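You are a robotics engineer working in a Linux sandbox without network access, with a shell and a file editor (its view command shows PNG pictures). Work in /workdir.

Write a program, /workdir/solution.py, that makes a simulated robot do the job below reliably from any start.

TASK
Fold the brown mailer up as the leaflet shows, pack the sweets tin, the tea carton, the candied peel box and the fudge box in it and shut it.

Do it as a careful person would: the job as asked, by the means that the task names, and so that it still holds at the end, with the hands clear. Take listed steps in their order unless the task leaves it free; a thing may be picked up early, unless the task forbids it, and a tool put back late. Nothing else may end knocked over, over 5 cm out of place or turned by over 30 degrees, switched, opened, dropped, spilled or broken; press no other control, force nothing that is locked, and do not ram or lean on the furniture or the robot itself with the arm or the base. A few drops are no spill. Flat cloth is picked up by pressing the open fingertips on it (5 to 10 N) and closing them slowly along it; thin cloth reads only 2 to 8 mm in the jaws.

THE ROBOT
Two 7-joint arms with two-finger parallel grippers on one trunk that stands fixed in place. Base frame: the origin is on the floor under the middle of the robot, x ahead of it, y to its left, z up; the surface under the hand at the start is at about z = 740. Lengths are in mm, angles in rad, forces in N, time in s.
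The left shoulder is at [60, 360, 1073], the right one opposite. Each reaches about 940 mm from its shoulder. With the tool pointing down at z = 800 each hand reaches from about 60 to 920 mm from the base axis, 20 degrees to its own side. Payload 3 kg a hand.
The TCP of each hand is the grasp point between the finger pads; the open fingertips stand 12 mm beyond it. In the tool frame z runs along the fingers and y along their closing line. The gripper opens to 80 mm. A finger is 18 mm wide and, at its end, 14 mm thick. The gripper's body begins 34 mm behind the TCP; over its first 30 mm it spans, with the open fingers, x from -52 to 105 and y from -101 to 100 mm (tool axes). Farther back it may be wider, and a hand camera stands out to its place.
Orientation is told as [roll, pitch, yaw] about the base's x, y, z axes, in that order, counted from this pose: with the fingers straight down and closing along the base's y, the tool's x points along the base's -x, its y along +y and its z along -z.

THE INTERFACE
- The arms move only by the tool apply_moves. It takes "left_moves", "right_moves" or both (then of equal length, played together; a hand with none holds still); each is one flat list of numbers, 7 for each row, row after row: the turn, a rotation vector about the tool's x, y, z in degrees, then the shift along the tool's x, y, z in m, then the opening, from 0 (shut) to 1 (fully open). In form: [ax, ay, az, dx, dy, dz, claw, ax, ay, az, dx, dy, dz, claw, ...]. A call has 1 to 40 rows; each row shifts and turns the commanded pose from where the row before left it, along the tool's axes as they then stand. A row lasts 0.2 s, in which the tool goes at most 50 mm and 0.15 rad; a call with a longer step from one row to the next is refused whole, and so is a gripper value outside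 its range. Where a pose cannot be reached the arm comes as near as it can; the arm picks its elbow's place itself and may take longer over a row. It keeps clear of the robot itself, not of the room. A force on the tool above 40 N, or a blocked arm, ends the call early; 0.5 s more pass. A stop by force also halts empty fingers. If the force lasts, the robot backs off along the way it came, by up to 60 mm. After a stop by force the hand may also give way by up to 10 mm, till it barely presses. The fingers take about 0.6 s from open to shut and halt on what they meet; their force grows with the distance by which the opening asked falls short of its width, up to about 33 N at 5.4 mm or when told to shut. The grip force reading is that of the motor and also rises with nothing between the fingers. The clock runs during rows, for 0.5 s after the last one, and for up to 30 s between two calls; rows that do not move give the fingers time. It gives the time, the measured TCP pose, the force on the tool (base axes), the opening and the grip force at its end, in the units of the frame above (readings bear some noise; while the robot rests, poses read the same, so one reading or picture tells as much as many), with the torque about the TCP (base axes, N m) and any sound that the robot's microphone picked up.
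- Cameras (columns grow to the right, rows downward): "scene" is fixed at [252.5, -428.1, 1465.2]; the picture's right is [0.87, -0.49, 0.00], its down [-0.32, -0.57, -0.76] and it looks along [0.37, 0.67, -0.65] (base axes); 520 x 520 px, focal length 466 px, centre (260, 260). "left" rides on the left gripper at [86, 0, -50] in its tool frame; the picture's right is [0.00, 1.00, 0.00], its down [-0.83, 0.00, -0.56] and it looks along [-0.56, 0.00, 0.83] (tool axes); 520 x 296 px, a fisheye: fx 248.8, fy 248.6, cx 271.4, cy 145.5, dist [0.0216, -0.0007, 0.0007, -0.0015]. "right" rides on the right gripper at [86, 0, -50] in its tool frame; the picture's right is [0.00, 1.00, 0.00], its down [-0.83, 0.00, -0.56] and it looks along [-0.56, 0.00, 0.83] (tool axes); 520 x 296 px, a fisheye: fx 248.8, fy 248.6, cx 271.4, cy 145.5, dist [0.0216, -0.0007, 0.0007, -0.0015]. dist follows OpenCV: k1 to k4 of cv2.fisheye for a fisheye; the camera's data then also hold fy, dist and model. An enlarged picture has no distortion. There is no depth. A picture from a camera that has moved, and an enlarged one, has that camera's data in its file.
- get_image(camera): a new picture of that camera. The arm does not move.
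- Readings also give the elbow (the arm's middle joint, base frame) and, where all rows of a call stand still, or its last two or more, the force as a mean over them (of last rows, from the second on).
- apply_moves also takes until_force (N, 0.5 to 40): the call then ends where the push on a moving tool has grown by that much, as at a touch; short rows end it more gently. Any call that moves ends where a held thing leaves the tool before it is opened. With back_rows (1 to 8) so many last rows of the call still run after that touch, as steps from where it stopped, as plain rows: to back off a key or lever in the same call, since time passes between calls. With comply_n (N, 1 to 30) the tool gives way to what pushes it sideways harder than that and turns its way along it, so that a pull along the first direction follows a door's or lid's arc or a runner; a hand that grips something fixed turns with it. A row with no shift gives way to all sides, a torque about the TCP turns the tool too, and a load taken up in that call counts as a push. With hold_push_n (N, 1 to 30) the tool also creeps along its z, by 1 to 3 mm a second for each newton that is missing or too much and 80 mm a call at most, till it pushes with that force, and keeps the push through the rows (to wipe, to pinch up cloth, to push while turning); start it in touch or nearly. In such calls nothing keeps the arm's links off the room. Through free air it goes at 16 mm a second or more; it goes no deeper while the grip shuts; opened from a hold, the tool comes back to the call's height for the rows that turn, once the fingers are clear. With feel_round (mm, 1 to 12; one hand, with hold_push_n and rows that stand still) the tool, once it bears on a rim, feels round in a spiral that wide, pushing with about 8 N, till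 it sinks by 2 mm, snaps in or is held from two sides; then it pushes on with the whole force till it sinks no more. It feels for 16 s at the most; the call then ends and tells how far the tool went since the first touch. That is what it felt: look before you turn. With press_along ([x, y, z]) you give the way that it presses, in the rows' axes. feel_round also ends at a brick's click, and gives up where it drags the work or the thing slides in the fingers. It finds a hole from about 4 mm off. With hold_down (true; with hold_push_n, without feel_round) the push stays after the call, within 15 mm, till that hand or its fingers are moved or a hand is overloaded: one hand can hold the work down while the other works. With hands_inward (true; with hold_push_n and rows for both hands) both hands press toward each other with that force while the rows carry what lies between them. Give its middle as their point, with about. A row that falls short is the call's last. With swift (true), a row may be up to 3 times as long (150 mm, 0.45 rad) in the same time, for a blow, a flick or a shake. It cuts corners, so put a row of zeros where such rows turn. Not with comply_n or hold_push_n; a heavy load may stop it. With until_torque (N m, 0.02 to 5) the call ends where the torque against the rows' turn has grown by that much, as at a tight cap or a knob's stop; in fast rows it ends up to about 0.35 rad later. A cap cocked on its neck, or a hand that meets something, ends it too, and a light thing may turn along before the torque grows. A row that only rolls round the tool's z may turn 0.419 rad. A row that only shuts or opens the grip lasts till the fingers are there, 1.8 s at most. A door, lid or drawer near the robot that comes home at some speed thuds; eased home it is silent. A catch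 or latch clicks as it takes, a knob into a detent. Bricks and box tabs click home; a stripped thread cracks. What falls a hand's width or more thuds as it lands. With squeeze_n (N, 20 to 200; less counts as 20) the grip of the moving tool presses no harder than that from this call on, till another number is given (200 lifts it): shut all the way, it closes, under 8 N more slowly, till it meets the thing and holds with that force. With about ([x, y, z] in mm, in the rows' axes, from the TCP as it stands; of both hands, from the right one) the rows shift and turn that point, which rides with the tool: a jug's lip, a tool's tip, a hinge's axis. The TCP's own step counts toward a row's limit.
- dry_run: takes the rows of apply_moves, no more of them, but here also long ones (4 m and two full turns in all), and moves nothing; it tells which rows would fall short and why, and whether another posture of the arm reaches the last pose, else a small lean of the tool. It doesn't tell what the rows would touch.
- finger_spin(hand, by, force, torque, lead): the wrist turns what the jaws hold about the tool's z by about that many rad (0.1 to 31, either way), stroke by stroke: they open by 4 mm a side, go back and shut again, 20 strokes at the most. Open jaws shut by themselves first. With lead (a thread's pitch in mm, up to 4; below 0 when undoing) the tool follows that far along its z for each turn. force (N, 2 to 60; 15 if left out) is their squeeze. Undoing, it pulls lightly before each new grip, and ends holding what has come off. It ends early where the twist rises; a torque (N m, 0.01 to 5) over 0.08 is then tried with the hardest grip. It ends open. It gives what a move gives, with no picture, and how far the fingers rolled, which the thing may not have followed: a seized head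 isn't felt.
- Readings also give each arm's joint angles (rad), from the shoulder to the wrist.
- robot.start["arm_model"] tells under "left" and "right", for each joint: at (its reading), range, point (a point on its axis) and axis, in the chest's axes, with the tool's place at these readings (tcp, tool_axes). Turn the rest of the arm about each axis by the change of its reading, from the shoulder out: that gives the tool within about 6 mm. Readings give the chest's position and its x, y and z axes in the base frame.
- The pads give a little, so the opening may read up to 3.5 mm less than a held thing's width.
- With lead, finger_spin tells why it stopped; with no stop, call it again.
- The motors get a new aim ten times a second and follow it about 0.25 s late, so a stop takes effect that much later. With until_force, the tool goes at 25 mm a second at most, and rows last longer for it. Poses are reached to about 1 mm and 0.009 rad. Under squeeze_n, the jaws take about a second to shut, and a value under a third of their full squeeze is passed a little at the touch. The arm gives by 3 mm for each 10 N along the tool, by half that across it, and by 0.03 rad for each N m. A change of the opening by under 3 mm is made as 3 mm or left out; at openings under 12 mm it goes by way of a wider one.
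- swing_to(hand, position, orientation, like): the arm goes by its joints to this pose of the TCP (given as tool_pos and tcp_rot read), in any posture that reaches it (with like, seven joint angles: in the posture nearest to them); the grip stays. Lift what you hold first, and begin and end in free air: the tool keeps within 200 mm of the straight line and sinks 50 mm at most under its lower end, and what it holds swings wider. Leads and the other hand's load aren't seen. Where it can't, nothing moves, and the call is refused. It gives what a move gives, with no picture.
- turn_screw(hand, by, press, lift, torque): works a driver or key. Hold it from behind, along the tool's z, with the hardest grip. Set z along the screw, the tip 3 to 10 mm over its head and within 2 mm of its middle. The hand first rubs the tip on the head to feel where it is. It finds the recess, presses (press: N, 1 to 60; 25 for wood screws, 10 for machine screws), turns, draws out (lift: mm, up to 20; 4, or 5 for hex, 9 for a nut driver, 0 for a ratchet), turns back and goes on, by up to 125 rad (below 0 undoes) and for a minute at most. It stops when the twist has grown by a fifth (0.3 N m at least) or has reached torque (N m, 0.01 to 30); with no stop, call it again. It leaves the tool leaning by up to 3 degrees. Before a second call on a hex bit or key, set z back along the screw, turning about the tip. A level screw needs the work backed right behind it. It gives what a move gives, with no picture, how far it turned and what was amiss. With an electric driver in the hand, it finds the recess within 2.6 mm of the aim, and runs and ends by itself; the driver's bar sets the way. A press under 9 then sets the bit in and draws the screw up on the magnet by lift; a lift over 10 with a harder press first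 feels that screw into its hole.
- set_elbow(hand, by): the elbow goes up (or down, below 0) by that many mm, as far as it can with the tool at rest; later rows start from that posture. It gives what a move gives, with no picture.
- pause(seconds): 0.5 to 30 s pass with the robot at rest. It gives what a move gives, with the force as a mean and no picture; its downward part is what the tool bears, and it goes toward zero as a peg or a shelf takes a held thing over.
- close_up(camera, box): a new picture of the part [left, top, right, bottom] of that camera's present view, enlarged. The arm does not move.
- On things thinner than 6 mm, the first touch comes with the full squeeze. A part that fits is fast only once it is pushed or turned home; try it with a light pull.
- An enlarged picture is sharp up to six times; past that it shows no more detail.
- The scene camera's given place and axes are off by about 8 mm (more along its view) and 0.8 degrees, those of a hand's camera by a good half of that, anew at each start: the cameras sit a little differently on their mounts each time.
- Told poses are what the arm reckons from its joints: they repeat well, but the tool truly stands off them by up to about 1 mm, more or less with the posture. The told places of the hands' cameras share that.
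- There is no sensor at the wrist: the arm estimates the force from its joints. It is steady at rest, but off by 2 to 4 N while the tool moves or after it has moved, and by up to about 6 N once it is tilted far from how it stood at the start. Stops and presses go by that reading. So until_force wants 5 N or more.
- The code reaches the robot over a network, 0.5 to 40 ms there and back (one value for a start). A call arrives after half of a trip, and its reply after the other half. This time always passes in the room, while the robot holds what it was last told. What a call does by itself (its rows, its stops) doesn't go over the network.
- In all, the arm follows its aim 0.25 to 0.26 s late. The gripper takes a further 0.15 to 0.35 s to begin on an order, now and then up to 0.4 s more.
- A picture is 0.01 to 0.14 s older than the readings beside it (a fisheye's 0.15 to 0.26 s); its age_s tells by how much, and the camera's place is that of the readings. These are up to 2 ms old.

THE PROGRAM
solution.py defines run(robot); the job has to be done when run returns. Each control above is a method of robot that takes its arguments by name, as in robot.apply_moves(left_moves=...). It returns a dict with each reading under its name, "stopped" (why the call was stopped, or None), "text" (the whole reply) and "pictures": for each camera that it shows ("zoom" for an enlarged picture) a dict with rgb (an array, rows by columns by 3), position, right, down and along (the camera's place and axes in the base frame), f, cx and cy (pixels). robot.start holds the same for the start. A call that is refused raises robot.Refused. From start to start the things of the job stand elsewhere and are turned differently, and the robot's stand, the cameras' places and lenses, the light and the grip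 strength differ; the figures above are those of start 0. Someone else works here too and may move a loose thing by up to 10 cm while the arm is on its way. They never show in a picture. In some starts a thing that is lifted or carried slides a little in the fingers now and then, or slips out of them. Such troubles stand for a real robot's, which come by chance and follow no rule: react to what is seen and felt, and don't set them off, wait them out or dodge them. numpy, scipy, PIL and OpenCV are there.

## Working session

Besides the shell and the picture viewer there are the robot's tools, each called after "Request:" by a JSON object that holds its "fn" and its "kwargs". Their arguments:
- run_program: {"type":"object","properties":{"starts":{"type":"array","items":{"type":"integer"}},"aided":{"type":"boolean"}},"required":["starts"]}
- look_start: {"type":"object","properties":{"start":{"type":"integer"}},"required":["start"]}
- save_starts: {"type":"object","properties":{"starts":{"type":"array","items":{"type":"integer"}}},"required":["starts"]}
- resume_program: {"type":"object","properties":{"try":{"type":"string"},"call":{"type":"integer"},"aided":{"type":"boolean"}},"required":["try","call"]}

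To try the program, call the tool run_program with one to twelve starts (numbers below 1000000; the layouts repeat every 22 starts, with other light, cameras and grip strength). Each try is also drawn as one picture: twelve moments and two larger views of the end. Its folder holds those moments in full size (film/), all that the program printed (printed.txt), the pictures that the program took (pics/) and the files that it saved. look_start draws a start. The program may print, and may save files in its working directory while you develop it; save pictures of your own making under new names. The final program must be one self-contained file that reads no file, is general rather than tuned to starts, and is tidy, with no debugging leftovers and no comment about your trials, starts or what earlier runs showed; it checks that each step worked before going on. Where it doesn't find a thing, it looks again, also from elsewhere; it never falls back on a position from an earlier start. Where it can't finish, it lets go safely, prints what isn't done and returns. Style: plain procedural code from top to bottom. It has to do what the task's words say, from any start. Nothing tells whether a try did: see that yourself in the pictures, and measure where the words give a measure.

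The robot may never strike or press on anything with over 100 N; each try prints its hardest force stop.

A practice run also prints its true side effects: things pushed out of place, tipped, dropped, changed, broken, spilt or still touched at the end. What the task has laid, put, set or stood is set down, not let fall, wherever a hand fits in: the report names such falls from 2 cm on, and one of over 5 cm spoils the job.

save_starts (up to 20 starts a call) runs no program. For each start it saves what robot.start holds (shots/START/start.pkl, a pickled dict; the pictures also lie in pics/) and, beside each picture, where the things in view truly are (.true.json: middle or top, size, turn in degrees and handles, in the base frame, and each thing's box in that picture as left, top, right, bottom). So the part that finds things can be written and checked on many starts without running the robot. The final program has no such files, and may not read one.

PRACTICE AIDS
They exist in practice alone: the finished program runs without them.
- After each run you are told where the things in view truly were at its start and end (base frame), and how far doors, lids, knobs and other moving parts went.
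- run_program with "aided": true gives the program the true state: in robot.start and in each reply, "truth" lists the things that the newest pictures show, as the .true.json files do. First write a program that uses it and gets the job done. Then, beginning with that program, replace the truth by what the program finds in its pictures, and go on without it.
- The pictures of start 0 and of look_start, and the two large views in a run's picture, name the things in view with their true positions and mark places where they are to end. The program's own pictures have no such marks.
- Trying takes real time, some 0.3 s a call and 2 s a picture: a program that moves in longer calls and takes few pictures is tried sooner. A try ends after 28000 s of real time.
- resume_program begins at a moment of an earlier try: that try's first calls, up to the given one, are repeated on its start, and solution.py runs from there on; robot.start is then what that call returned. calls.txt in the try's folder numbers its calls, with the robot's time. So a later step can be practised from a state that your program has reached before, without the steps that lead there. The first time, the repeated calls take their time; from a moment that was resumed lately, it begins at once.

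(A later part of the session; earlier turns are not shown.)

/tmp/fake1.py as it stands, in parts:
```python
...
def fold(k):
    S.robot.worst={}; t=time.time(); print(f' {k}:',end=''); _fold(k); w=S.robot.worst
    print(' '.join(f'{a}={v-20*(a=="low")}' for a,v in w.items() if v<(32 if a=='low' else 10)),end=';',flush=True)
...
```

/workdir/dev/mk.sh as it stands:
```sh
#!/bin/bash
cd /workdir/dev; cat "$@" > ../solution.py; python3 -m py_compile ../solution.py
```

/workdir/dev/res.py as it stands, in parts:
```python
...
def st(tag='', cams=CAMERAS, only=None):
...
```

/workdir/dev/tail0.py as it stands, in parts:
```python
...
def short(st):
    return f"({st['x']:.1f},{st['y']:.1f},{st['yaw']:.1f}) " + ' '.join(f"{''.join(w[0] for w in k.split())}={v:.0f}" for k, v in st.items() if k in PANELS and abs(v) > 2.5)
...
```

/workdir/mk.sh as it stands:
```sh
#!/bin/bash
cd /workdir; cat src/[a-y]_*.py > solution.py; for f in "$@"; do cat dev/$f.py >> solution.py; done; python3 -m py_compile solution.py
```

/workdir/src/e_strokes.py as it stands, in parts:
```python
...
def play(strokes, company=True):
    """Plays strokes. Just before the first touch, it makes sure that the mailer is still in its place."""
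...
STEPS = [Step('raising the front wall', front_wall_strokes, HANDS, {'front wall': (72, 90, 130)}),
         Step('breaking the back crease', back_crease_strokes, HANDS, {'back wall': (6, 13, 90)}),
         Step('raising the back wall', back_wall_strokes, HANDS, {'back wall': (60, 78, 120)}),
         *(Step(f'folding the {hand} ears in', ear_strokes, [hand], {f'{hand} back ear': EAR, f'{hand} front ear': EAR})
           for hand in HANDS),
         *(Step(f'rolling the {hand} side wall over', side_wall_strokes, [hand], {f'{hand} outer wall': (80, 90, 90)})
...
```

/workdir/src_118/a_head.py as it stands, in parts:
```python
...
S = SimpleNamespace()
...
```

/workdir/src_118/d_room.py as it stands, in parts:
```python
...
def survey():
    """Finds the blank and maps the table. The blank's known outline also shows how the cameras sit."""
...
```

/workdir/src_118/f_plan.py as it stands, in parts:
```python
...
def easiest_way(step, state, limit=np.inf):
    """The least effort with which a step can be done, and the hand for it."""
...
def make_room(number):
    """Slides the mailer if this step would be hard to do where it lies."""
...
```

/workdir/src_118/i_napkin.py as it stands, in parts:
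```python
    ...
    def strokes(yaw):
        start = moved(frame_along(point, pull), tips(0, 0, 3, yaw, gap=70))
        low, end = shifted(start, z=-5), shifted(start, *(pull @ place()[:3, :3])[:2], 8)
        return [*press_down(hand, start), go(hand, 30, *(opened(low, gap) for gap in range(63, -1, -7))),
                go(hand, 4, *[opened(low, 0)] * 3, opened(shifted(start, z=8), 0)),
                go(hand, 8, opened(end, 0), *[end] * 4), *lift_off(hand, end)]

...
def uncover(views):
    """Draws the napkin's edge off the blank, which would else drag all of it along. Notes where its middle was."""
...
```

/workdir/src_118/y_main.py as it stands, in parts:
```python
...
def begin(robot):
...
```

View /workdir/pics/a.png

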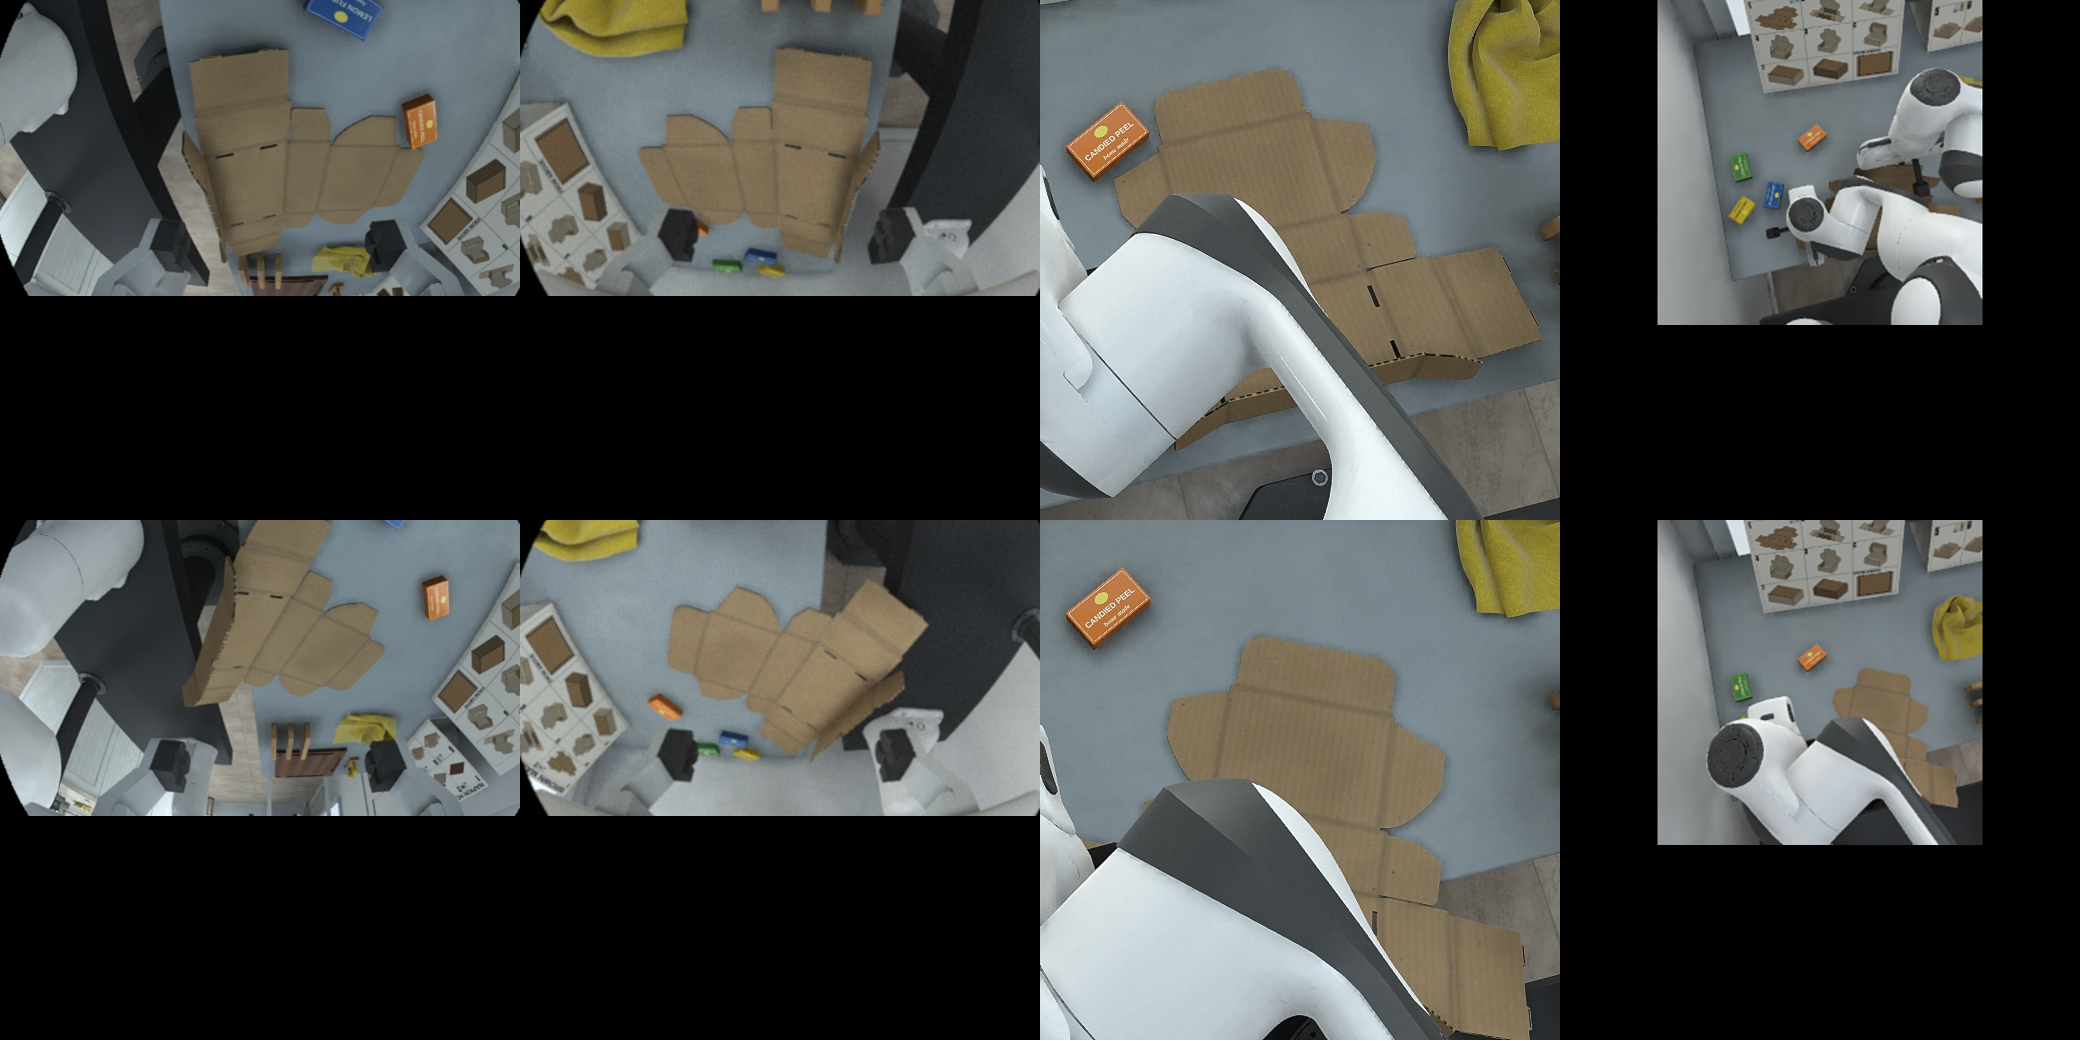

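```bash
cd /workdir; cat > dev/s_bw.py <<'E'

def main(robot):
    begin(robot)
    uncover(survey())
    fold(0); fold(1)
    make_room(2)
    S.robot.states[S.robot.n] = pickle.dumps((2, {k: v for k, v in vars(S).items() if k not in ('robot', 'reply', 'source')}))
    hand = easiest_way(STEPS[2], S.mailer)[1]
    print('state at', S.robot.n, hand, short(S.mailer))
    _p = perform
    def perf(stroke):
        h, path = next(iter(stroke.paths.items()))
        for i in range(0, len(path), 2):
            _p(stroke._replace(paths={h: path[i:i + 2]})); st(stroke.step, ('scene', 'left'), only=('back wall', 'lid'))
    globals()['perform'] = perf
    play(STEPS[2].strokes(hand, S.mailer)[:7])
E
./mk.sh tail0 res s_bw
```

```text
(no output)
```

Request:
{"fn": "run_program", "kwargs": {"starts": [75], "aided": true}}

```text
start 75: the program ran to its end; ended at 164 s after 119 calls; force stops 1, the hardest at 40 N; side effects: gift box flap is still touched; gift box left inner is still touched; picture: runs/124_start75/film.png
truly, at the start (base frame, mm): brown mailer middle [408.0, 125.0, 741.0], turned -118.0 degrees; sweets tin middle [452.0, 483.0, 750.0], turned 135.0 degrees; brown mailer inside top [411.0, 123.0, 743.0], turned -118.0 degrees; tea carton middle [575.0, 464.0, 750.0], turned 3.0 degrees; candied peel box middle [614.0, 247.0, 749.0], turned -63.0 degrees; fudge box middle [474.0, 391.0, 750.0], turned 156.0 degrees; brown mailer lid middle [566.0, 40.0, 741.0], turned to -0.0 degrees (shut 90.0, open 0.0); brown mailer back wall middle [488.0, 82.0, 741.0], turned to -0.0 degrees (shut 90.0, open 0.0); brown mailer right lid wing middle [516.0, -53.0, 741.0], turned to 0.0 degrees (shut 90.0, open 0.0); brown mailer right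 back ear middle [431.0, -20.0, 741.0], turned to 0.0 degrees (shut 90.0, open 0.0); brown mailer tuck flap middle [641.0, -1.0, 741.0], turned to -0.0 degrees (shut 90.0, open 0.0); brown mailer left lid wing middle [616.0, 132.0, 741.0], turned to 0.0 degrees (shut 90.0, open 0.0); brown mailer left back ear middle [542.0, 185.0, 741.0], turned to 0.0 degrees (shut 90.0, open 0.0); brown mailer right outer wall middle [348.0, 15.0, 741.0], turned to -0.0 degrees (shut 90.0, open 0.0); brown mailer right wall top middle [332.0, -15.0, 741.0], turned to 0.0 degrees (shut 90.0, open 0.0); brown mailer left front ear middle [385.0, 270.0, 741.0], turned to -0.0 degrees (shut 90.0, open 0.0)
truly, at the end (base frame, mm): brown mailer middle [290.0, 142.0, 750.0], turned -111.0 degrees; sweets tin middle [452.0, 483.0, 750.0], turned 135.0 degrees; brown mailer inside top [294.0, 140.0, 751.0], turned -111.0 degrees; tea carton middle [575.0, 464.0, 750.0], turned 3.0 degrees; candied peel box middle [614.0, 247.0, 749.0], turned -63.0 degrees; fudge box middle [474.0, 391.0, 750.0], turned 156.0 degrees; brown mailer left inner wall middle [360.0, 322.0, 742.0], turned to 0.7 degrees (shut 90.0, open 0.0); brown mailer left wall top middle [348.0, 290.0, 742.0], turned to 0.9 degrees (shut 90.0, open 0.0); brown mailer tuck flap middle [417.0, 106.0, 942.0], turned to 1.7 degrees (shut 90.0, open 0.0); brown mailer left outer wall middle [335.0, 258.0, 743.0], turned to 2.1 degrees (shut 90.0, open 0.0); brown mailer left back ear middle [399.0, 225.0, 770.0], turned to 0.6 degrees (shut 90.0, open 0.0); brown mailer left front ear middle [268.0, 275.0, 771.0], turned to -16.3 degrees (shut 90.0, open 0.0); brown mailer lid middle [390.0, 111.0, 861.0], turned to 5.5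 degrees (shut 90.0, open 0.0); brown mailer right lid wing middle [352.0, 13.0, 869.0], turned to 0.0 degrees (shut 90.0, open 0.0); brown mailer left lid wing middle [428.0, 209.0, 855.0], turned to 0.5 degrees (shut 90.0, open 0.0); brown mailer back wall middle [358.0, 117.0, 779.0], turned to 65.0 degrees (shut 90.0, open 0.0)
truly, parts that move: brown mailer lid turns from 90 (shut) to 0 (open) degrees: -0 at the start, -0.1 to 10.6 on the way, 5.5 at the end; brown mailer back wall turns from 90 (shut) to 0 (open) degrees: -0 at the start, -0 to 65.9 on the way, 65 at the end; brown mailer right lid wing turns from 90 (shut) to 0 (open) degrees: 0 at the start, 0 to 0 on the way, 0 at the end; brown mailer right back ear turns from 90 (shut) to 0 (open) degrees: 0 at the start, 0 to 0 on the way, 0 at the end; brown mailer tuck flap turns from 90 (shut) to 0 (open) degrees: -0 at the start, -0 to 3 on the way, 1.7 at the end; brown mailer left lid wing turns from 90 (shut) to 0 (open) degrees: 0 at the start, 0 to 0.6 on the way, 0.5 at the end; brown mailer left back ear turns from 90 (shut) to 0 (open) degrees: 0 at the start, 0 to 0.6 on the way, 0.6 at the end; brown mailer right outer wall turns from 90 (shut) to 0 (open) degrees: -0 at the start, -0 to 0.2 on the way, 0.2 at the end
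[13] survey (409.0,125.7,-118.6)   | off -1.1,0.6,-0.6 {'swe': (454, 485, 134), 'tea': (577, 466, 5), 'can': (616, 246, 117), 'fud': (477, 391, 156)}
--0@13 [36] q0.69 [361. 115. -91.]   | off 0.4,0.7,0.2
(nolook r 54) [62] q0.70 85    | off 0.1,0.3,-0.1
--1@62 [84] q0.71 17    | off 0.7,-2.0,-0.2 tilt 18
state at 84 right (364.0,114.3,-90.2) fw=87 lfe=-18 rfe=-18 bw=17
[25 92] l[-200 0 5] F[1 2 0] o79.9 | r[221 40 220] F[ 0 -1 1] o79.5 | bw=18 M(-0.7,-0.0,-0.8) tilt 1 
[3 95] l[-200 0 3] F[ 1 0 25] o79.9 | r[221 40 220] F[-1 -1 1] o79.5 | bw=18 M(-0.7,-0.0,-0.8) 
[35 100] l[-200 0 3] F[ 1 0 25] o79.9 | r[ 30 311 5] F[ 1 -1 1] o0.0 | M(-0.7,-0.0,-0.8) 
[12 103] l[-200 0 3] F[ 1 0 25] o79.9 | r[ 31 296 21] F[ 0 -1 -1] o0.0 | M(-0.7,-0.0,-0.8) 
[12 106] l[-200 0 3] F[ 1 0 25] o79.9 | r[ 30 286 62] F[ 1 -1 0] o0.0 | M(-0.7,-0.0,-0.8) 
[12 109] l[-200 0 3] F[ 1 0 25] o79.9 | r[ 31 269 102] F[0 0 0] o0.0 | M(-0.7,-0.0,-0.8) 
[12 112] l[-200 0 3] F[ 1 1 24] o79.9 | r[ 30 232 150] F[-1 1 0] o0.0 | l=5 bw=41 M(-1.7,-0.1,-0.8) 
[12 115] l[-200 0 3] F[ 1 1 25] o79.9 | r[ 31 167 194] F[0 0 1] o0.0 | l=10 bw=57 M(-1.7,-0.1,-0.8) 
[12 118] l[-200 0 3] F[ 1 1 24] o79.9 | r[ 30 129 208] F[-1 0 1] o0.0 | l=11 bw=66 M(-1.7,-0.1,-0.8) 
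   STOP 119 apply_moves stopped in row 5 (left hand): the force on the tool passed its limit at 40 N (the readings
   LEANT 119 the left forearm leant on something, up to 12 N
['File "solution.py", line 452, in move', 'return halt(part)', 'File "solution.py", line 474, in halt', "raise (Slip if 'left the tool' in why else Trouble)(why.split(';')[0])", '<run_path>.Trouble: stopped in row 5 (left hand): the force on the tool passed its limit at 40 N (the readings are from after the stop)']
real 299 cpu 25 clock 163.7
```

```bash
cd /workdir; tail -5 runs/124_start75/log.txt | cut -c1-1500; ls runs/124_start75/pics | tail -12
```

```text
115 get_image {'stopped': None, 'taken': ''}
116 apply_moves {'stopped': None, 'clock': 162.2, 'left_tool_pos': [364.4, 314.3, 754.8], 'left_tcp_rot': [0.0, -0.001, -1.578], 'left_force': [0.7, -1.0, 24.1], 'left_ft_torque': [0.18, 0.4, -0.08], 'left_opening': 79.9, 'left_gripper_force': 0.1, 'left_joint angles': [-1.73, -0.565, 2.26, 2.761, 1.58, 0.428, -2.545], 'left_elbow': [157.0, 158.9, 1311.9], 'right_tool_pos': [494.7, 83.5, 959.9], 'right_tcp_rot': [0.003, 0.14, -0.004], 'right_force': [-0.4, 1.0, 0.9], 'right_ft_torque': [0.15, -0.2, -0.08], 'right_opening': 0.0, 'right_gripper_force': 25.0, 'right_joint angles': [-0.079, 0.628, 0.991, 1.799, -0.459, 1.112, 1.079], 'right_elbow': [287.1, -309.1, 1302.0], "right joints allow a turn about the tool's z of": [1.222, -5.061], 'chest position': [-0.5, -0.2, 1072.9], 'chest axes': [[1.0, 0.0, 0.0003], [0.0, 1.0, 0.0003], [-0.0003, -0.0003, 1.0]]}
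117 get_image {'stopped': None, 'taken': ''}
118 get_image {'stopped': None, 'taken': ''}
119 apply_moves {'stopped': 'stopped in row 5 (left hand): the force on the tool passed its limit at 40 N (the readings are from after the stop); the commanded pose is now the measured one', 'clock': 163.7, 'left_tool_pos': [363.8, 313.8, 755.4], 'left_tcp_rot': [0.0, -0.002, -1.599], 'left_force': [0.0, -0.9, 0.3], 'left_ft_torque': [0.25, 0.08, 0.03], 'left_opening': 79.9, 'left_gripper_force': 0.2, 'left_joint angles': [-1.723, -0.562, 2.255, 2.765, 1.581, 0.428, -2.564], 'left_elbow': [154.9, 159.0, 1311.9], 'right_tool_pos': [432.8, 81.8, 969.3], 'right_tcp_rot': [0.004, 0.133, -0.009], 'right_force': [-0.2, -0.8, 0.0], 'right_ft_torque': [0.03, -0.14, -0.09], 'right_opening': 0.0, 'right_gripper_force': 25.5, 'right_joint angles': [-0.166, 0.497, 1.103, 1.99, -0.391, 1.033, 1.133], 'right_elbow': [253.2, -317.9, 1333.0], 'right hand out of reach, approached as far as the arm can': 'row 4 (row 4: the arm would meet the other arm; short by 13.0 mm and 0.0 rad)', "right joints allow a turn about the tool's z of": [0.175, 0.0], 'the left forearm leant on something, up to 12 N': '', 'chest position': [-0.1, -0.1, 1072.9], 'chest axes': [[1.0, 0.0, -0.0001], [0.0, 1.0, 0.0002], [0.0001, -0.0002, 1.0]], 'stops so far': '1, the hardest at 40 N', 'stopped in row 5 (left hand)': 'the force on the tool passed its limit at 40 N (the readings are from after the stop); the commanded pose is now the measured one'}
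131_scene.json
131_scene.png
132_left.json
132_left.png
134_scene.json
134_scene.png
135_left.json
135_left.png
137_scene.json
137_scene.png
138_left.json
138_left.png
```

View /workdir/runs/124_start75/film.png

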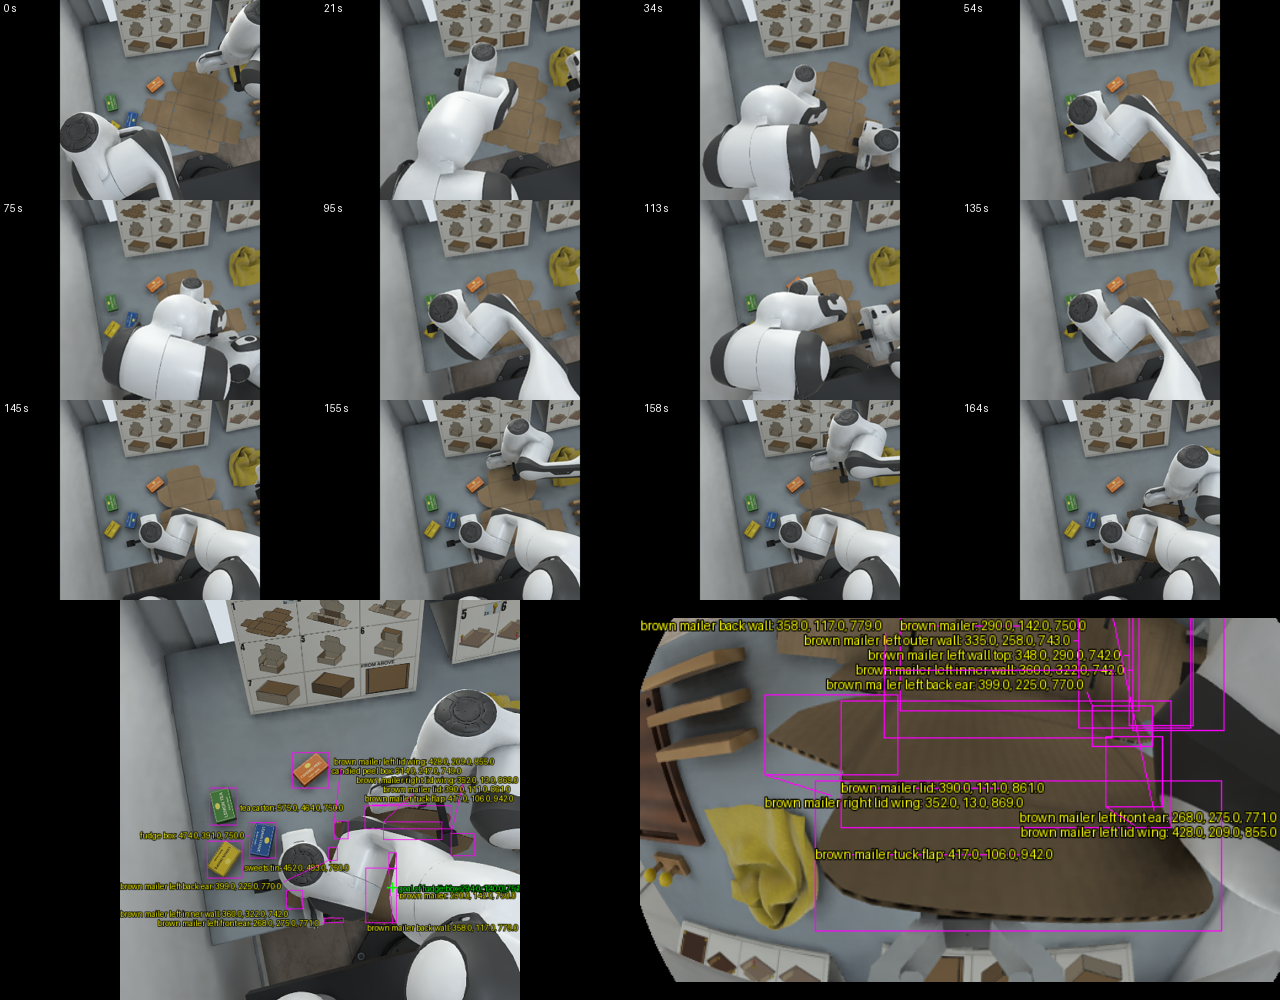

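```bash
cd /workdir; sed -n 1,158p src/b_arms.py; sed -n 226,304p src/b_arms.py
```

```text
# ---------------------------------------------------------------- the arms

def load_arms(start):
    S.arms = {}
    for hand in HANDS:
        arm = SimpleNamespace(**{key: np.array(value, float) for key, value in start['arm_model'][hand].items()})
        arm.axis = unit(arm.axis)
        arm.cross = np.cross(np.eye(3), arm.axis[:, None])
        arm.tool_axes = Rotation.from_matrix(arm.tool_axes.T).as_matrix()
        arm.point, arm.tcp = arm.point + start['chest position'], arm.tcp + start['chest position']
        S.arms[hand] = arm


def forward(hand, joints):
    """For rows of joint angles: the tool's axes and place, and each joint's point and axis."""
    arm = S.arms[hand]
    angles = (joints - arm.at)[..., None, None]
    turns = np.eye(3) + np.sin(angles) * arm.cross + (1 - np.cos(angles)) * (arm.cross @ arm.cross)
    R, t = np.tile(np.eye(3), (len(joints), 1, 1)), np.zeros((len(joints), 3))
    points, axes = np.zeros((2, len(joints), 7, 3))
    for i in range(7):
        points[:, i], axes[:, i] = R @ arm.point[i] + t, R @ arm.axis[i]
        R = R @ turns[:, i]
        t = points[:, i] - R @ arm.point[i]
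    tcp = R @ arm.tcp + t
    slope = np.concatenate([np.cross(axes, tcp[:, None] - points) / 1000, axes], 2)
    return SimpleNamespace(R=R @ arm.tool_axes, tcp=tcp, points=points, axes=axes, slope=slope)


def follow(hand, joints, T, rounds=3):
    """Takes postures to a nearby pose by the least change. Gives them with their shape and what error is left."""
    for _ in range(rounds):
        shape = forward(hand, joints)
        error = np.c_[(T[:3, 3] - shape.tcp) / 1000, 0.5 * np.cross(shape.R, T[:3, :3], axis=-2).sum(2)]
        normal = shape.slope.transpose(0, 2, 1) @ shape.slope + 1e-4 * np.eye(6)
        joints = joints + np.clip((shape.slope @ np.linalg.solve(normal, error[..., None]))[..., 0], -0.5, 0.5)
    return joints, shape, np.linalg.norm(error, axis=1)


def postures(hand, T):
    """The arm's elbow-up postures for one pose."""
    arm = S.arms[hand]
    bearing = np.arctan2(*(T[:2, 3] - arm.point[0, :2])[::-1])
    roll = wrap(SIDE[hand] * (bearing - np.arctan2(-T[1, 0], -T[0, 0])) + np.pi / 4, 2 * np.pi) - np.pi / 4
    joints = np.tile([SIDE[hand] * bearing, 0.5, 0, 2.1, 0, 0.8, roll], (2, 1))
    shape = forward(hand, joints)
    for pose in dense([Pose(frame(shape.R[0], shape.tcp[0]), 0), Pose(T, 0)], 50, 0.15):
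        joints = follow(hand, joints, pose.T, 2)[0]
    low, high = arm.range.T
    found, way, going = [], np.outer((1, -1), np.eye(7)[0]), np.ones(2, bool)
    for _ in range(28):
        joints, shape, error = follow(hand, joints, T)
        going &= shape.points[:, 3, 2] > 1100
        turned = wrap(joints - (low + high) / 2, 2 * np.pi) + (low + high) / 2
        found += list(turned[going & (error < 3e-3) & (np.minimum(turned - low, high - turned) > 0.03).all(1)])
        idle = np.linalg.svd(shape.slope)[0][..., -1]
        way = idle * np.sign((idle * way).sum(1, keepdims=True))
        joints = joints + 0.25 * way
    return np.array(found).reshape(-1, 7)


def hand_balls(R, tcp, gap):
    """Balls that cover a hand: their middles and radii."""
    balls = [(0, k * (gap / 2 + out), up, radius) for k in (-1, 1) for out, up, radius in ((7, 10, 10), (13, 32, 14))]
    balls += [(0, y, up, radius) for y in (-76, -38, 0, 38, 76) for up, radius in ((73, 28), (100, 31))]
    balls += [(89, 0, 78, 24), (58, 0, 110, 22), (-41, 0, 76, 20), (-36, 36, 146, 30), (-36, -36, 146, 30)]
    balls = np.array(balls + [(0, 0, up, 48) for up in (160, 205, 255)])
    local = balls[:, :3] * (1, 1, -1) + (0, 0, 12)
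    return local @ np.swapaxes(R, -1, -2) + tcp[..., None, :], balls[:, 3]


def arm_balls(hand, shape):
    """Balls that cover an arm from the middle of its upper arm to its wrist."""
    shoulder, elbow, wrist = (shape.points[:, i] for i in (1, 3, 5))
    along, bracket = unit(elbow - wrist), SIDE[hand] * shape.axes[:, 5]
    balls = [((shoulder + 2 * elbow) / 3, 70), (elbow + 45 * shape.axes[:, 3], 68), (elbow - 45 * shape.axes[:, 3], 68)]
    balls += [(wrist + up * along + out * bracket, radius) for up, out, radius in (
        (300, 0, 62), (220, 0, 60), (150, 65, 42), (80, 82, 38), (0, 70, 52), (0, 0, 54))]
    return np.stack([ball[0] for ball in balls], 1), np.array([ball[1] for ball in balls], float)


def whole_arm(hand, shape, gap):
    parts = arm_balls(hand, shape), hand_balls(shape.R, shape.tcp, gap)
    return np.concatenate([part[0] for part in parts], 1), np.concatenate([part[1] for part in parts])


def joints_now(hand):
    return np.array([S.reply[f'{hand}_joint angles']])


def arm_now(hand):
    middles, radii = whole_arm(hand, forward(hand, joints_now(hand)), S.gap[hand])
    return middles[0], radii


def on_map(distance, points):
    """A map's values under the given points."""
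    cells = (seen_from(S.table, points)[..., :2] - (MAP[0][0], MAP[1][0])) / MAP[2] + 0.5
    return distance[tuple(np.moveaxis(np.clip(cells, 0, np.array(distance.shape) - 1).astype(int), -1, 0))]


def room_gap(points, layers=None):
    """How far points are from the wall and from what stands on the table."""
    gap = np.full(points.shape[:-1], 300.0)
    for height, distance in (layer for name, layer in S.layers.items() if not layers or name in layers):
        gap = np.minimum(gap, np.hypot(on_map(distance, points), np.maximum(0, points[..., 2] - TABLE - height)))
    return gap


def crowding(hand, mailer=None, company=True):
    """A function that tells for rows of balls how far they cut into the margin that all else should be given."""
    card = cKDTree(np.vstack([surface(state) for state in [mailer or S.mailer] + S.doubts]))
    others, other_radii = arm_now(OTHER[hand])

    def depth(middles, radii):
        gaps = [room_gap(middles), room_gap(middles, ['wall']) - radii / 3, card.query(middles)[0],
                middles[..., 2] - TABLE + 10]
        if company:
            gaps.append((np.linalg.norm(middles[..., None, :] - others, axis=-1) - other_radii).min(-1) - 18)
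        return np.maximum(0, 28 + radii - np.min(gaps, 0)).max(-1)
    return depth


def strain(hand, joints, path, depth):
    """For each starting posture, the worst that a path in the base frame asks of the arm. Under 1 is easy."""
    low, high = S.arms[hand].range.T
    worst = np.zeros(len(joints))
    for pose in path:
        before = joints
        joints, shape, error = follow(hand, joints, pose.T)
        elbow = shape.points[:, 3]
        inward = np.minimum(170 + SIDE[hand] * elbow[:, 1], 330 - np.hypot(elbow[:, 0], elbow[:, 1]))
        costs = (40 * (np.maximum(0, 0.3 - np.minimum(joints - low, high - joints)) ** 2).sum(1),
                 10 * np.maximum(0, np.abs(joints - before).max(1) - 0.2), 400 * np.maximum(0, error - 0.003),
                 10 * np.maximum(0, 0.75 - joints[:, 3]) ** 2,
                 (np.maximum(0, inward) / 70) ** 2, (np.maximum(0, 1130 - elbow[:, 2]) / 80) ** 2,
                 (np.maximum(0, -SIDE[hand] * elbow[:, 1] - 430) / 90) ** 2,
                 (depth(*arm_balls(hand, shape)) / 15) ** 2)
        worst = np.maximum(worst, sum(costs))
    return worst


def ranked_postures(hand, path, mailer=None, company=True):
    """The postures in which the arm can begin a path, each with its strain, the easiest first."""
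    poses = dense([moved(place(mailer), pose) for pose in path])
    joints = postures(hand, poses[0].T)
    if not len(joints):
        return []
    costs = strain(hand, joints, poses, crowding(hand, mailer, company))
    return sorted(zip(costs, joints), key=lambda option: option[0])


def ease(hand, path, mailer=None, company=True):
    options = ranked_postures(hand, path, mailer, company)
    return options[0][0] if options else np.inf



def climb(hand, joints, T, heights):
    """The postures that an arm takes as its tool goes straight up, and how far it can go."""
    steps = [joints]
    low, high = S.arms[hand].range.T
    for height in heights[1:]:
        joints, _, error = follow(hand, joints, frame(np.eye(3), (0, 0, height)) @ T)
        if error[0] > 0.004 or (np.minimum(joints - low, high - joints) < 0.05).any():
            break
        steps.append(joints)
    return np.vstack(steps)


def detours(hand, start, end):
    """Postures by which an arm can go round something: part of the way there, raised and turned at the shoulder."""
    low, high = S.arms[hand].range.T
    vias = [start + part * (end - start) + (turned, -raised, 0, 0, 0, 0, 0)
            for part, turned, raised in product((0.3, 0.65, 1), (-0.35, 0, 0.35), (0.15, 0.35))]
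    return [via for via in vias if (np.minimum(via - low, high - via) > 0.1).all()]


def routes(hand, goal, T, gap, depth):
    """Ways from here to a posture: up, across by the joints and down. Each with its cost, heights and postures."""
    heights = np.arange(0, 281, 40)
    ends = climb(hand, joints_now(hand), S.aim[hand], heights), climb(hand, goal[None], T, heights)
    near = [depth(*whole_arm(hand, forward(hand, end), width)) for end, width in zip(ends, (S.gap[hand], gap))]

    def rated(i, j, *via):
        stops = [ends[0][i], *via, ends[1][j]]
        across = np.vstack([np.linspace(a, b, 4 + int(np.abs(a - b).max() / 0.08)) for a, b in zip(stops, stops[1:])])
        worst = depth(*whole_arm(hand, forward(hand, across), S.gap[hand]))
        lifts = max(near[0][:i + 1].max(), near[1][:j + 1].max()) - max(near[0][0], near[1][0])
        excess = max(0, lifts, (worst - np.linspace(near[0].min(), near[1].min(), len(across))).max())
        length = 0.02 * (i + j) + 0.04 * np.abs(np.diff(stops, axis=0)).sum() + len(via) / 2
        return (excess / 8) ** 2 + worst.mean() / 8 + length, heights[i], heights[j], stops[1:]

    pairs = list(product(range(0, len(ends[0]), 2), range(0, len(ends[1]), 2)))
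    found = [rated(i, j) for i, j in pairs]
    cost, i, j = min((route[0], *pair) for route, pair in zip(found, pairs))
    return found + [rated(i, j, via) for via in detours(hand, ends[0][i], ends[1][j]) if cost > 1.5]


def swing(hand, joints, T=None):
    """Takes an arm by its joints to a posture, with the tool exactly at T if that is given."""
    if T is None:
        shape = forward(hand, joints[None])
        T = frame(shape.R[0], shape.tcp[0])
    S.reply = S.robot.swing_to(hand=hand, position=T[:3, 3].tolist(), like=joints.tolist(),
                               orientation=Rotation.from_matrix(T[:3, :3] @ DOWN).as_euler('xyz').tolist())
    S.aim[hand] = T
    if S.reply['stopped']:
        halt({})


def stage(hand, path, company=True, limit=12):
    """Brings a hand to the beginning of a path, in the posture that suits the whole of it."""
    T, depth, refused = place() @ path[0].T, crowding(hand), []
    goals = [goal for goal in ranked_postures(hand, path, None, company)[:6] if goal[0] < limit]
    for _ in range(4):
        options = [(cost + route[0], *route[1:]) for cost, joints in goals
                   for route in routes(hand, joints, T, path[0].gap, depth)
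                   if not any(np.allclose(route[-1][0], posture) for posture in refused)]
        cost, rise, drop, stops = min(options, key=lambda option: option[0], default=(np.inf, 0, 0, []))
        if cost > limit + 8:
            break
        if rise:
            move({hand: [shifted(here(hand), z=rise)]}, 48)
        try:
            for joints in stops[:-1]:
                swing(hand, joints)
            swing(hand, stops[-1], frame(np.eye(3), (0, 0, drop)) @ T)
        except S.robot.Refused:
            refused += stops
            continue
        if drop or S.gap[hand] != path[0].gap:
            move({hand: [opened(here(hand), path[0].gap), path[0]]}, 48)
        return
    raise NoWay(f'the {hand} hand has no clear way to its next place')
```

```bash
cd /workdir; cat dev/fake.py; grep -n "stage(\|ranked_postures(\|feels" src/*.py; grep -n "def make_way" -A16 src/*.py; grep -n "Stroke" src/a_head.py
```

```text
"""Offline stand-in: kinematics only; the pictures of the survey are real, later looks are believed."""
import sys; args=sys.argv[1:]; sys.argv=sys.argv[:1]; __name__='x'
exec(open('/workdir/dev/p2.py').read())
class Fake:
    class Refused(Exception): pass
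    def __init__(s,start): s.start=start; s.r={k:v for k,v in start.items()}; s.n=0; s.t=0; s.worst={}; s.T={}
    def set(s,h,T,q):
        q,shape,e=follow(h,np.array([q]),T,4); s.T[h]=T
        s.r[h+'_joint angles']=q[0].tolist(); s.r[h+'_tool_pos']=(T[:3,3] if e[0]<0.005 else shape.tcp[0]).tolist(); s.r[h+'_tcp_rot']=Rotation.from_matrix(T[:3,:3]@DOWN).as_euler('xyz').tolist()
    def watch(s):
        if 'wall' not in S.layers: return
        keep=S.reply; S.reply=s.r; (a,ra),(b,rb)=arm_now('left'),arm_now('right'); S.reply=keep
        for k,v in (('arms',(np.linalg.norm(a[:,None]-b,axis=2)-ra[:,None]-rb).min()),('wall',(room_gap(a,['wall'])-ra).min()),('low',min((room_gap(a,['low'])-ra).min(),(room_gap(b,['low'])-rb).min())+20+getattr(s,'sunk',0)),('tall',min((room_gap(a,['tall'])-ra).min(),(room_gap(b,['tall'])-rb).min()))):
            s.worst[k]=min(s.worst.get(k,999),round(v))
    def out(s,**k): s.n+=1; s.r={**s.r,'stopped':None,'heard':'click click','clock':s.t,**k}; return s.r
    def apply_moves(s,until_force=None,**rows):
        rows={k[:-6]:np.reshape(v,(-1,7)) for k,v in rows.items()}; T={h:S.aim[h].copy() for h in rows}; s.r=dict(s.r)
        for i in range(len(next(iter(rows.values())))):
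            for h,R in rows.items():
                r=R[i]; assert np.linalg.norm(r[3:6])<=0.0501 and np.linalg.norm(r[:3])<=8.6,r
                T[h]=T[h]@frame(Rotation.from_rotvec(r[:3],degrees=True).as_matrix(),r[3:6]*1000); s.set(h,T[h],s.r[h+'_joint angles']); s.sunk=max(0,754-min(t[2,3] for t in s.T.values())); s.r[h+'_opening']=80*r[6]
                if r[6]==0 and getattr(s,'width',0): s.r[h+'_opening']=s.width
            s.t+=0.2; s.watch()
        s.t+=0.6; return s.out()
    def swing_to(s,hand,position,orientation,like):
        s.r=dict(s.r); q0=np.array(s.r[hand+'_joint angles'])
        for q in np.linspace(q0,like,12): s.r[hand+'_joint angles']=q.tolist(); s.watch()
        s.set(hand,frame(Rotation.from_euler('xyz',orientation).as_matrix()@DOWN,position),like); s.t+=2.5; return s.out()
    def pause(s,seconds): s.t+=seconds+0.5; return s.out()
    def get_image(s,camera): return dict(pictures={camera:s.start['pictures'][camera]})
    def close_up(s,camera,box): return dict(pictures={'zoom':s.start['pictures'][camera]})
_perform,_fold,_put_in,_relocate,_draw=perform,fold,put_in,relocate,draw_nearer
def perform(stroke): _perform(stroke._replace(holds=None))
_locate,_find=locate,find_goods
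def fold(k):
    S.robot.worst={}; t=time.time(); print(f' {k}:',end=''); _fold(k); w=S.robot.worst
    print(' '.join(f'{a}={v-20*(a=="low")}' for a,v in w.items() if v<(32 if a=='low' else 10)),end=';',flush=True)
def relocate(st,way):
    v=_relocate(st,way); print(spot(S.mailer).round().astype(int).tolist(),end=''); return v
def put_in(name,hand,*a):
    S.robot.width=GOODS[name][0][1]-1.5; print(f' put {name[:3]} {hand[0]}',end='')
    try: _put_in(name,hand,*a)
    finally: S.robot.width=0
def draw_nearer(name,hand,*a): print(f' draw {name[:3]} {hand[0]}',spot(a[-1])[:2].round().astype(int).tolist(),end=''); _draw(name,hand,*a)
for i in map(int,args):
    locate,find_goods=_locate,_find
    run_=[r for r in sorted(os.listdir('/workdir/runs')) if int(r.split('start')[1])%22==i and int(r[:3])>=100 and os.path.exists(f'/workdir/runs/{r}/shots.pkl') and '] survey' in open(f'/workdir/runs/{r}/printed.txt').read()]; run_=run_[-1] if run_ else os.path.basename(sorted(glob.glob(f'/workdir/runs/07[2-9]_start{i}')+glob.glob(f'/workdir/runs/09[0-9]_start{i}')+glob.glob(f'/workdir/runs/085_start{i}'))[0]); d=load_run(run_)
    V=views_of(d,d['shots'][:5]); robot=Fake(d['start']); cast=S.cast; begin(robot); S.cast=cast
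    S.mailer=search(V[:3],'mailer',flat(0,0,0),((100,1050),(-750,750),6))[0][0]
    S.mailer=fit(V[:3], S.mailer, dict(x=30, y=30, yaw=10), (30, 20, 12, 6, 3), CAMERAS)[0]
    look_round(); S.mailer,q=fit(V,S.mailer,dict(x=10,y=10,yaw=3),(8,5,3,2,2),CAMERAS); S.table=find_table(V); map_room(V)
    def locate(views,guesses,creases=()): S.mailer=guesses[0]; return 0.7
    def find_goods(*a,**k): map_goods(); return True
    map_uncovered=lambda v: None; held_offset=lambda *a: 0
    print('START',i,end=''); t0=time.time()
    try:
        uncover(V)
        for k in range(len(STEPS)): fold(k)
    except Trouble as t: print('STOPPED',t)
    print(f' calls {robot.n} clock {robot.t:.0f} cpu {time.time()-t0:.0f}')
src/a_head.py:70:Stroke = namedtuple('Stroke', 'paths step pause holds limit till_click feels', defaults=(0, None, None, False, False))
src/b_arms.py:145:def ranked_postures(hand, path, mailer=None, company=True):
src/b_arms.py:156:    options = ranked_postures(hand, path, mailer, company)
src/b_arms.py:281:def stage(hand, path, company=True, limit=12):
src/b_arms.py:284:    goals = [goal for goal in ranked_postures(hand, path, None, company)[:6] if goal[0] < limit]
src/d_room.py:135:            stage(hand, chosen)
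src/e_strokes.py:52:            stage(*ways[i], company)
src/e_strokes.py:56:        if stroke.feels:
src/f_plan.py:184:    def both(step, T, *offsets, feels=False):
src/f_plan.py:186:                       for hand, finger in fingers.items()}, step, feels=feels)
src/f_plan.py:190:            both(15, [np.eye(4)], (14, 10), (14, 3)), both(0.7, [np.eye(4)], (14, -1), feels=True),
src/h_pack.py:90:    for _, joints in ranked_postures(hand, path, None, False)[:1]:
src/h_pack.py:97:        for cost, joints in ranked_postures(other, [pose], None, False)[:1]:
src/h_pack.py:115:    stage(hand, path)
src/h_pack.py:87:def make_way(hand, path):
src/h_pack.py-88-    """Takes the other hand to its lookout or, if it would be in this one's way there, back near its shoulder."""
src/h_pack.py-89-    other, swept = OTHER[hand], [arm_now(hand)[0]]
src/h_pack.py-90-    for _, joints in ranked_postures(hand, path, None, False)[:1]:
src/h_pack.py-91-        for pose in dense(path):
src/h_pack.py-92-            (joints,), shape, _ = follow(hand, joints[None], place() @ pose.T)
src/h_pack.py-93-            swept.append(whole_arm(hand, shape, pose.gap)[0][0])
src/h_pack.py-94-    tree = cKDTree(np.vstack(swept[1:] or swept))
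src/h_pack.py-95-
src/h_pack.py-96-    def hindrance(pose):
src/h_pack.py-97-        for cost, joints in ranked_postures(other, [pose], None, False)[:1]:
src/h_pack.py-98-            middles, radii = whole_arm(other, forward(other, joints[None]), pose.gap)
src/h_pack.py-99-            return cost + (max(0, (100 + radii - tree.query(middles)[0]).max()) / 12) ** 2
src/h_pack.py-100-        return np.inf
src/h_pack.py-101-
src/h_pack.py-102-    parked = [moved(within(flat(*S.arms[other].point[0, :2], yaw)), tips(0, 320, 320, gap=80))
src/h_pack.py-103-              for yaw in (-90, -125, -55)]
70:Stroke = namedtuple('Stroke', 'paths step pause holds limit till_click feels', defaults=(0, None, None, False, False))
```

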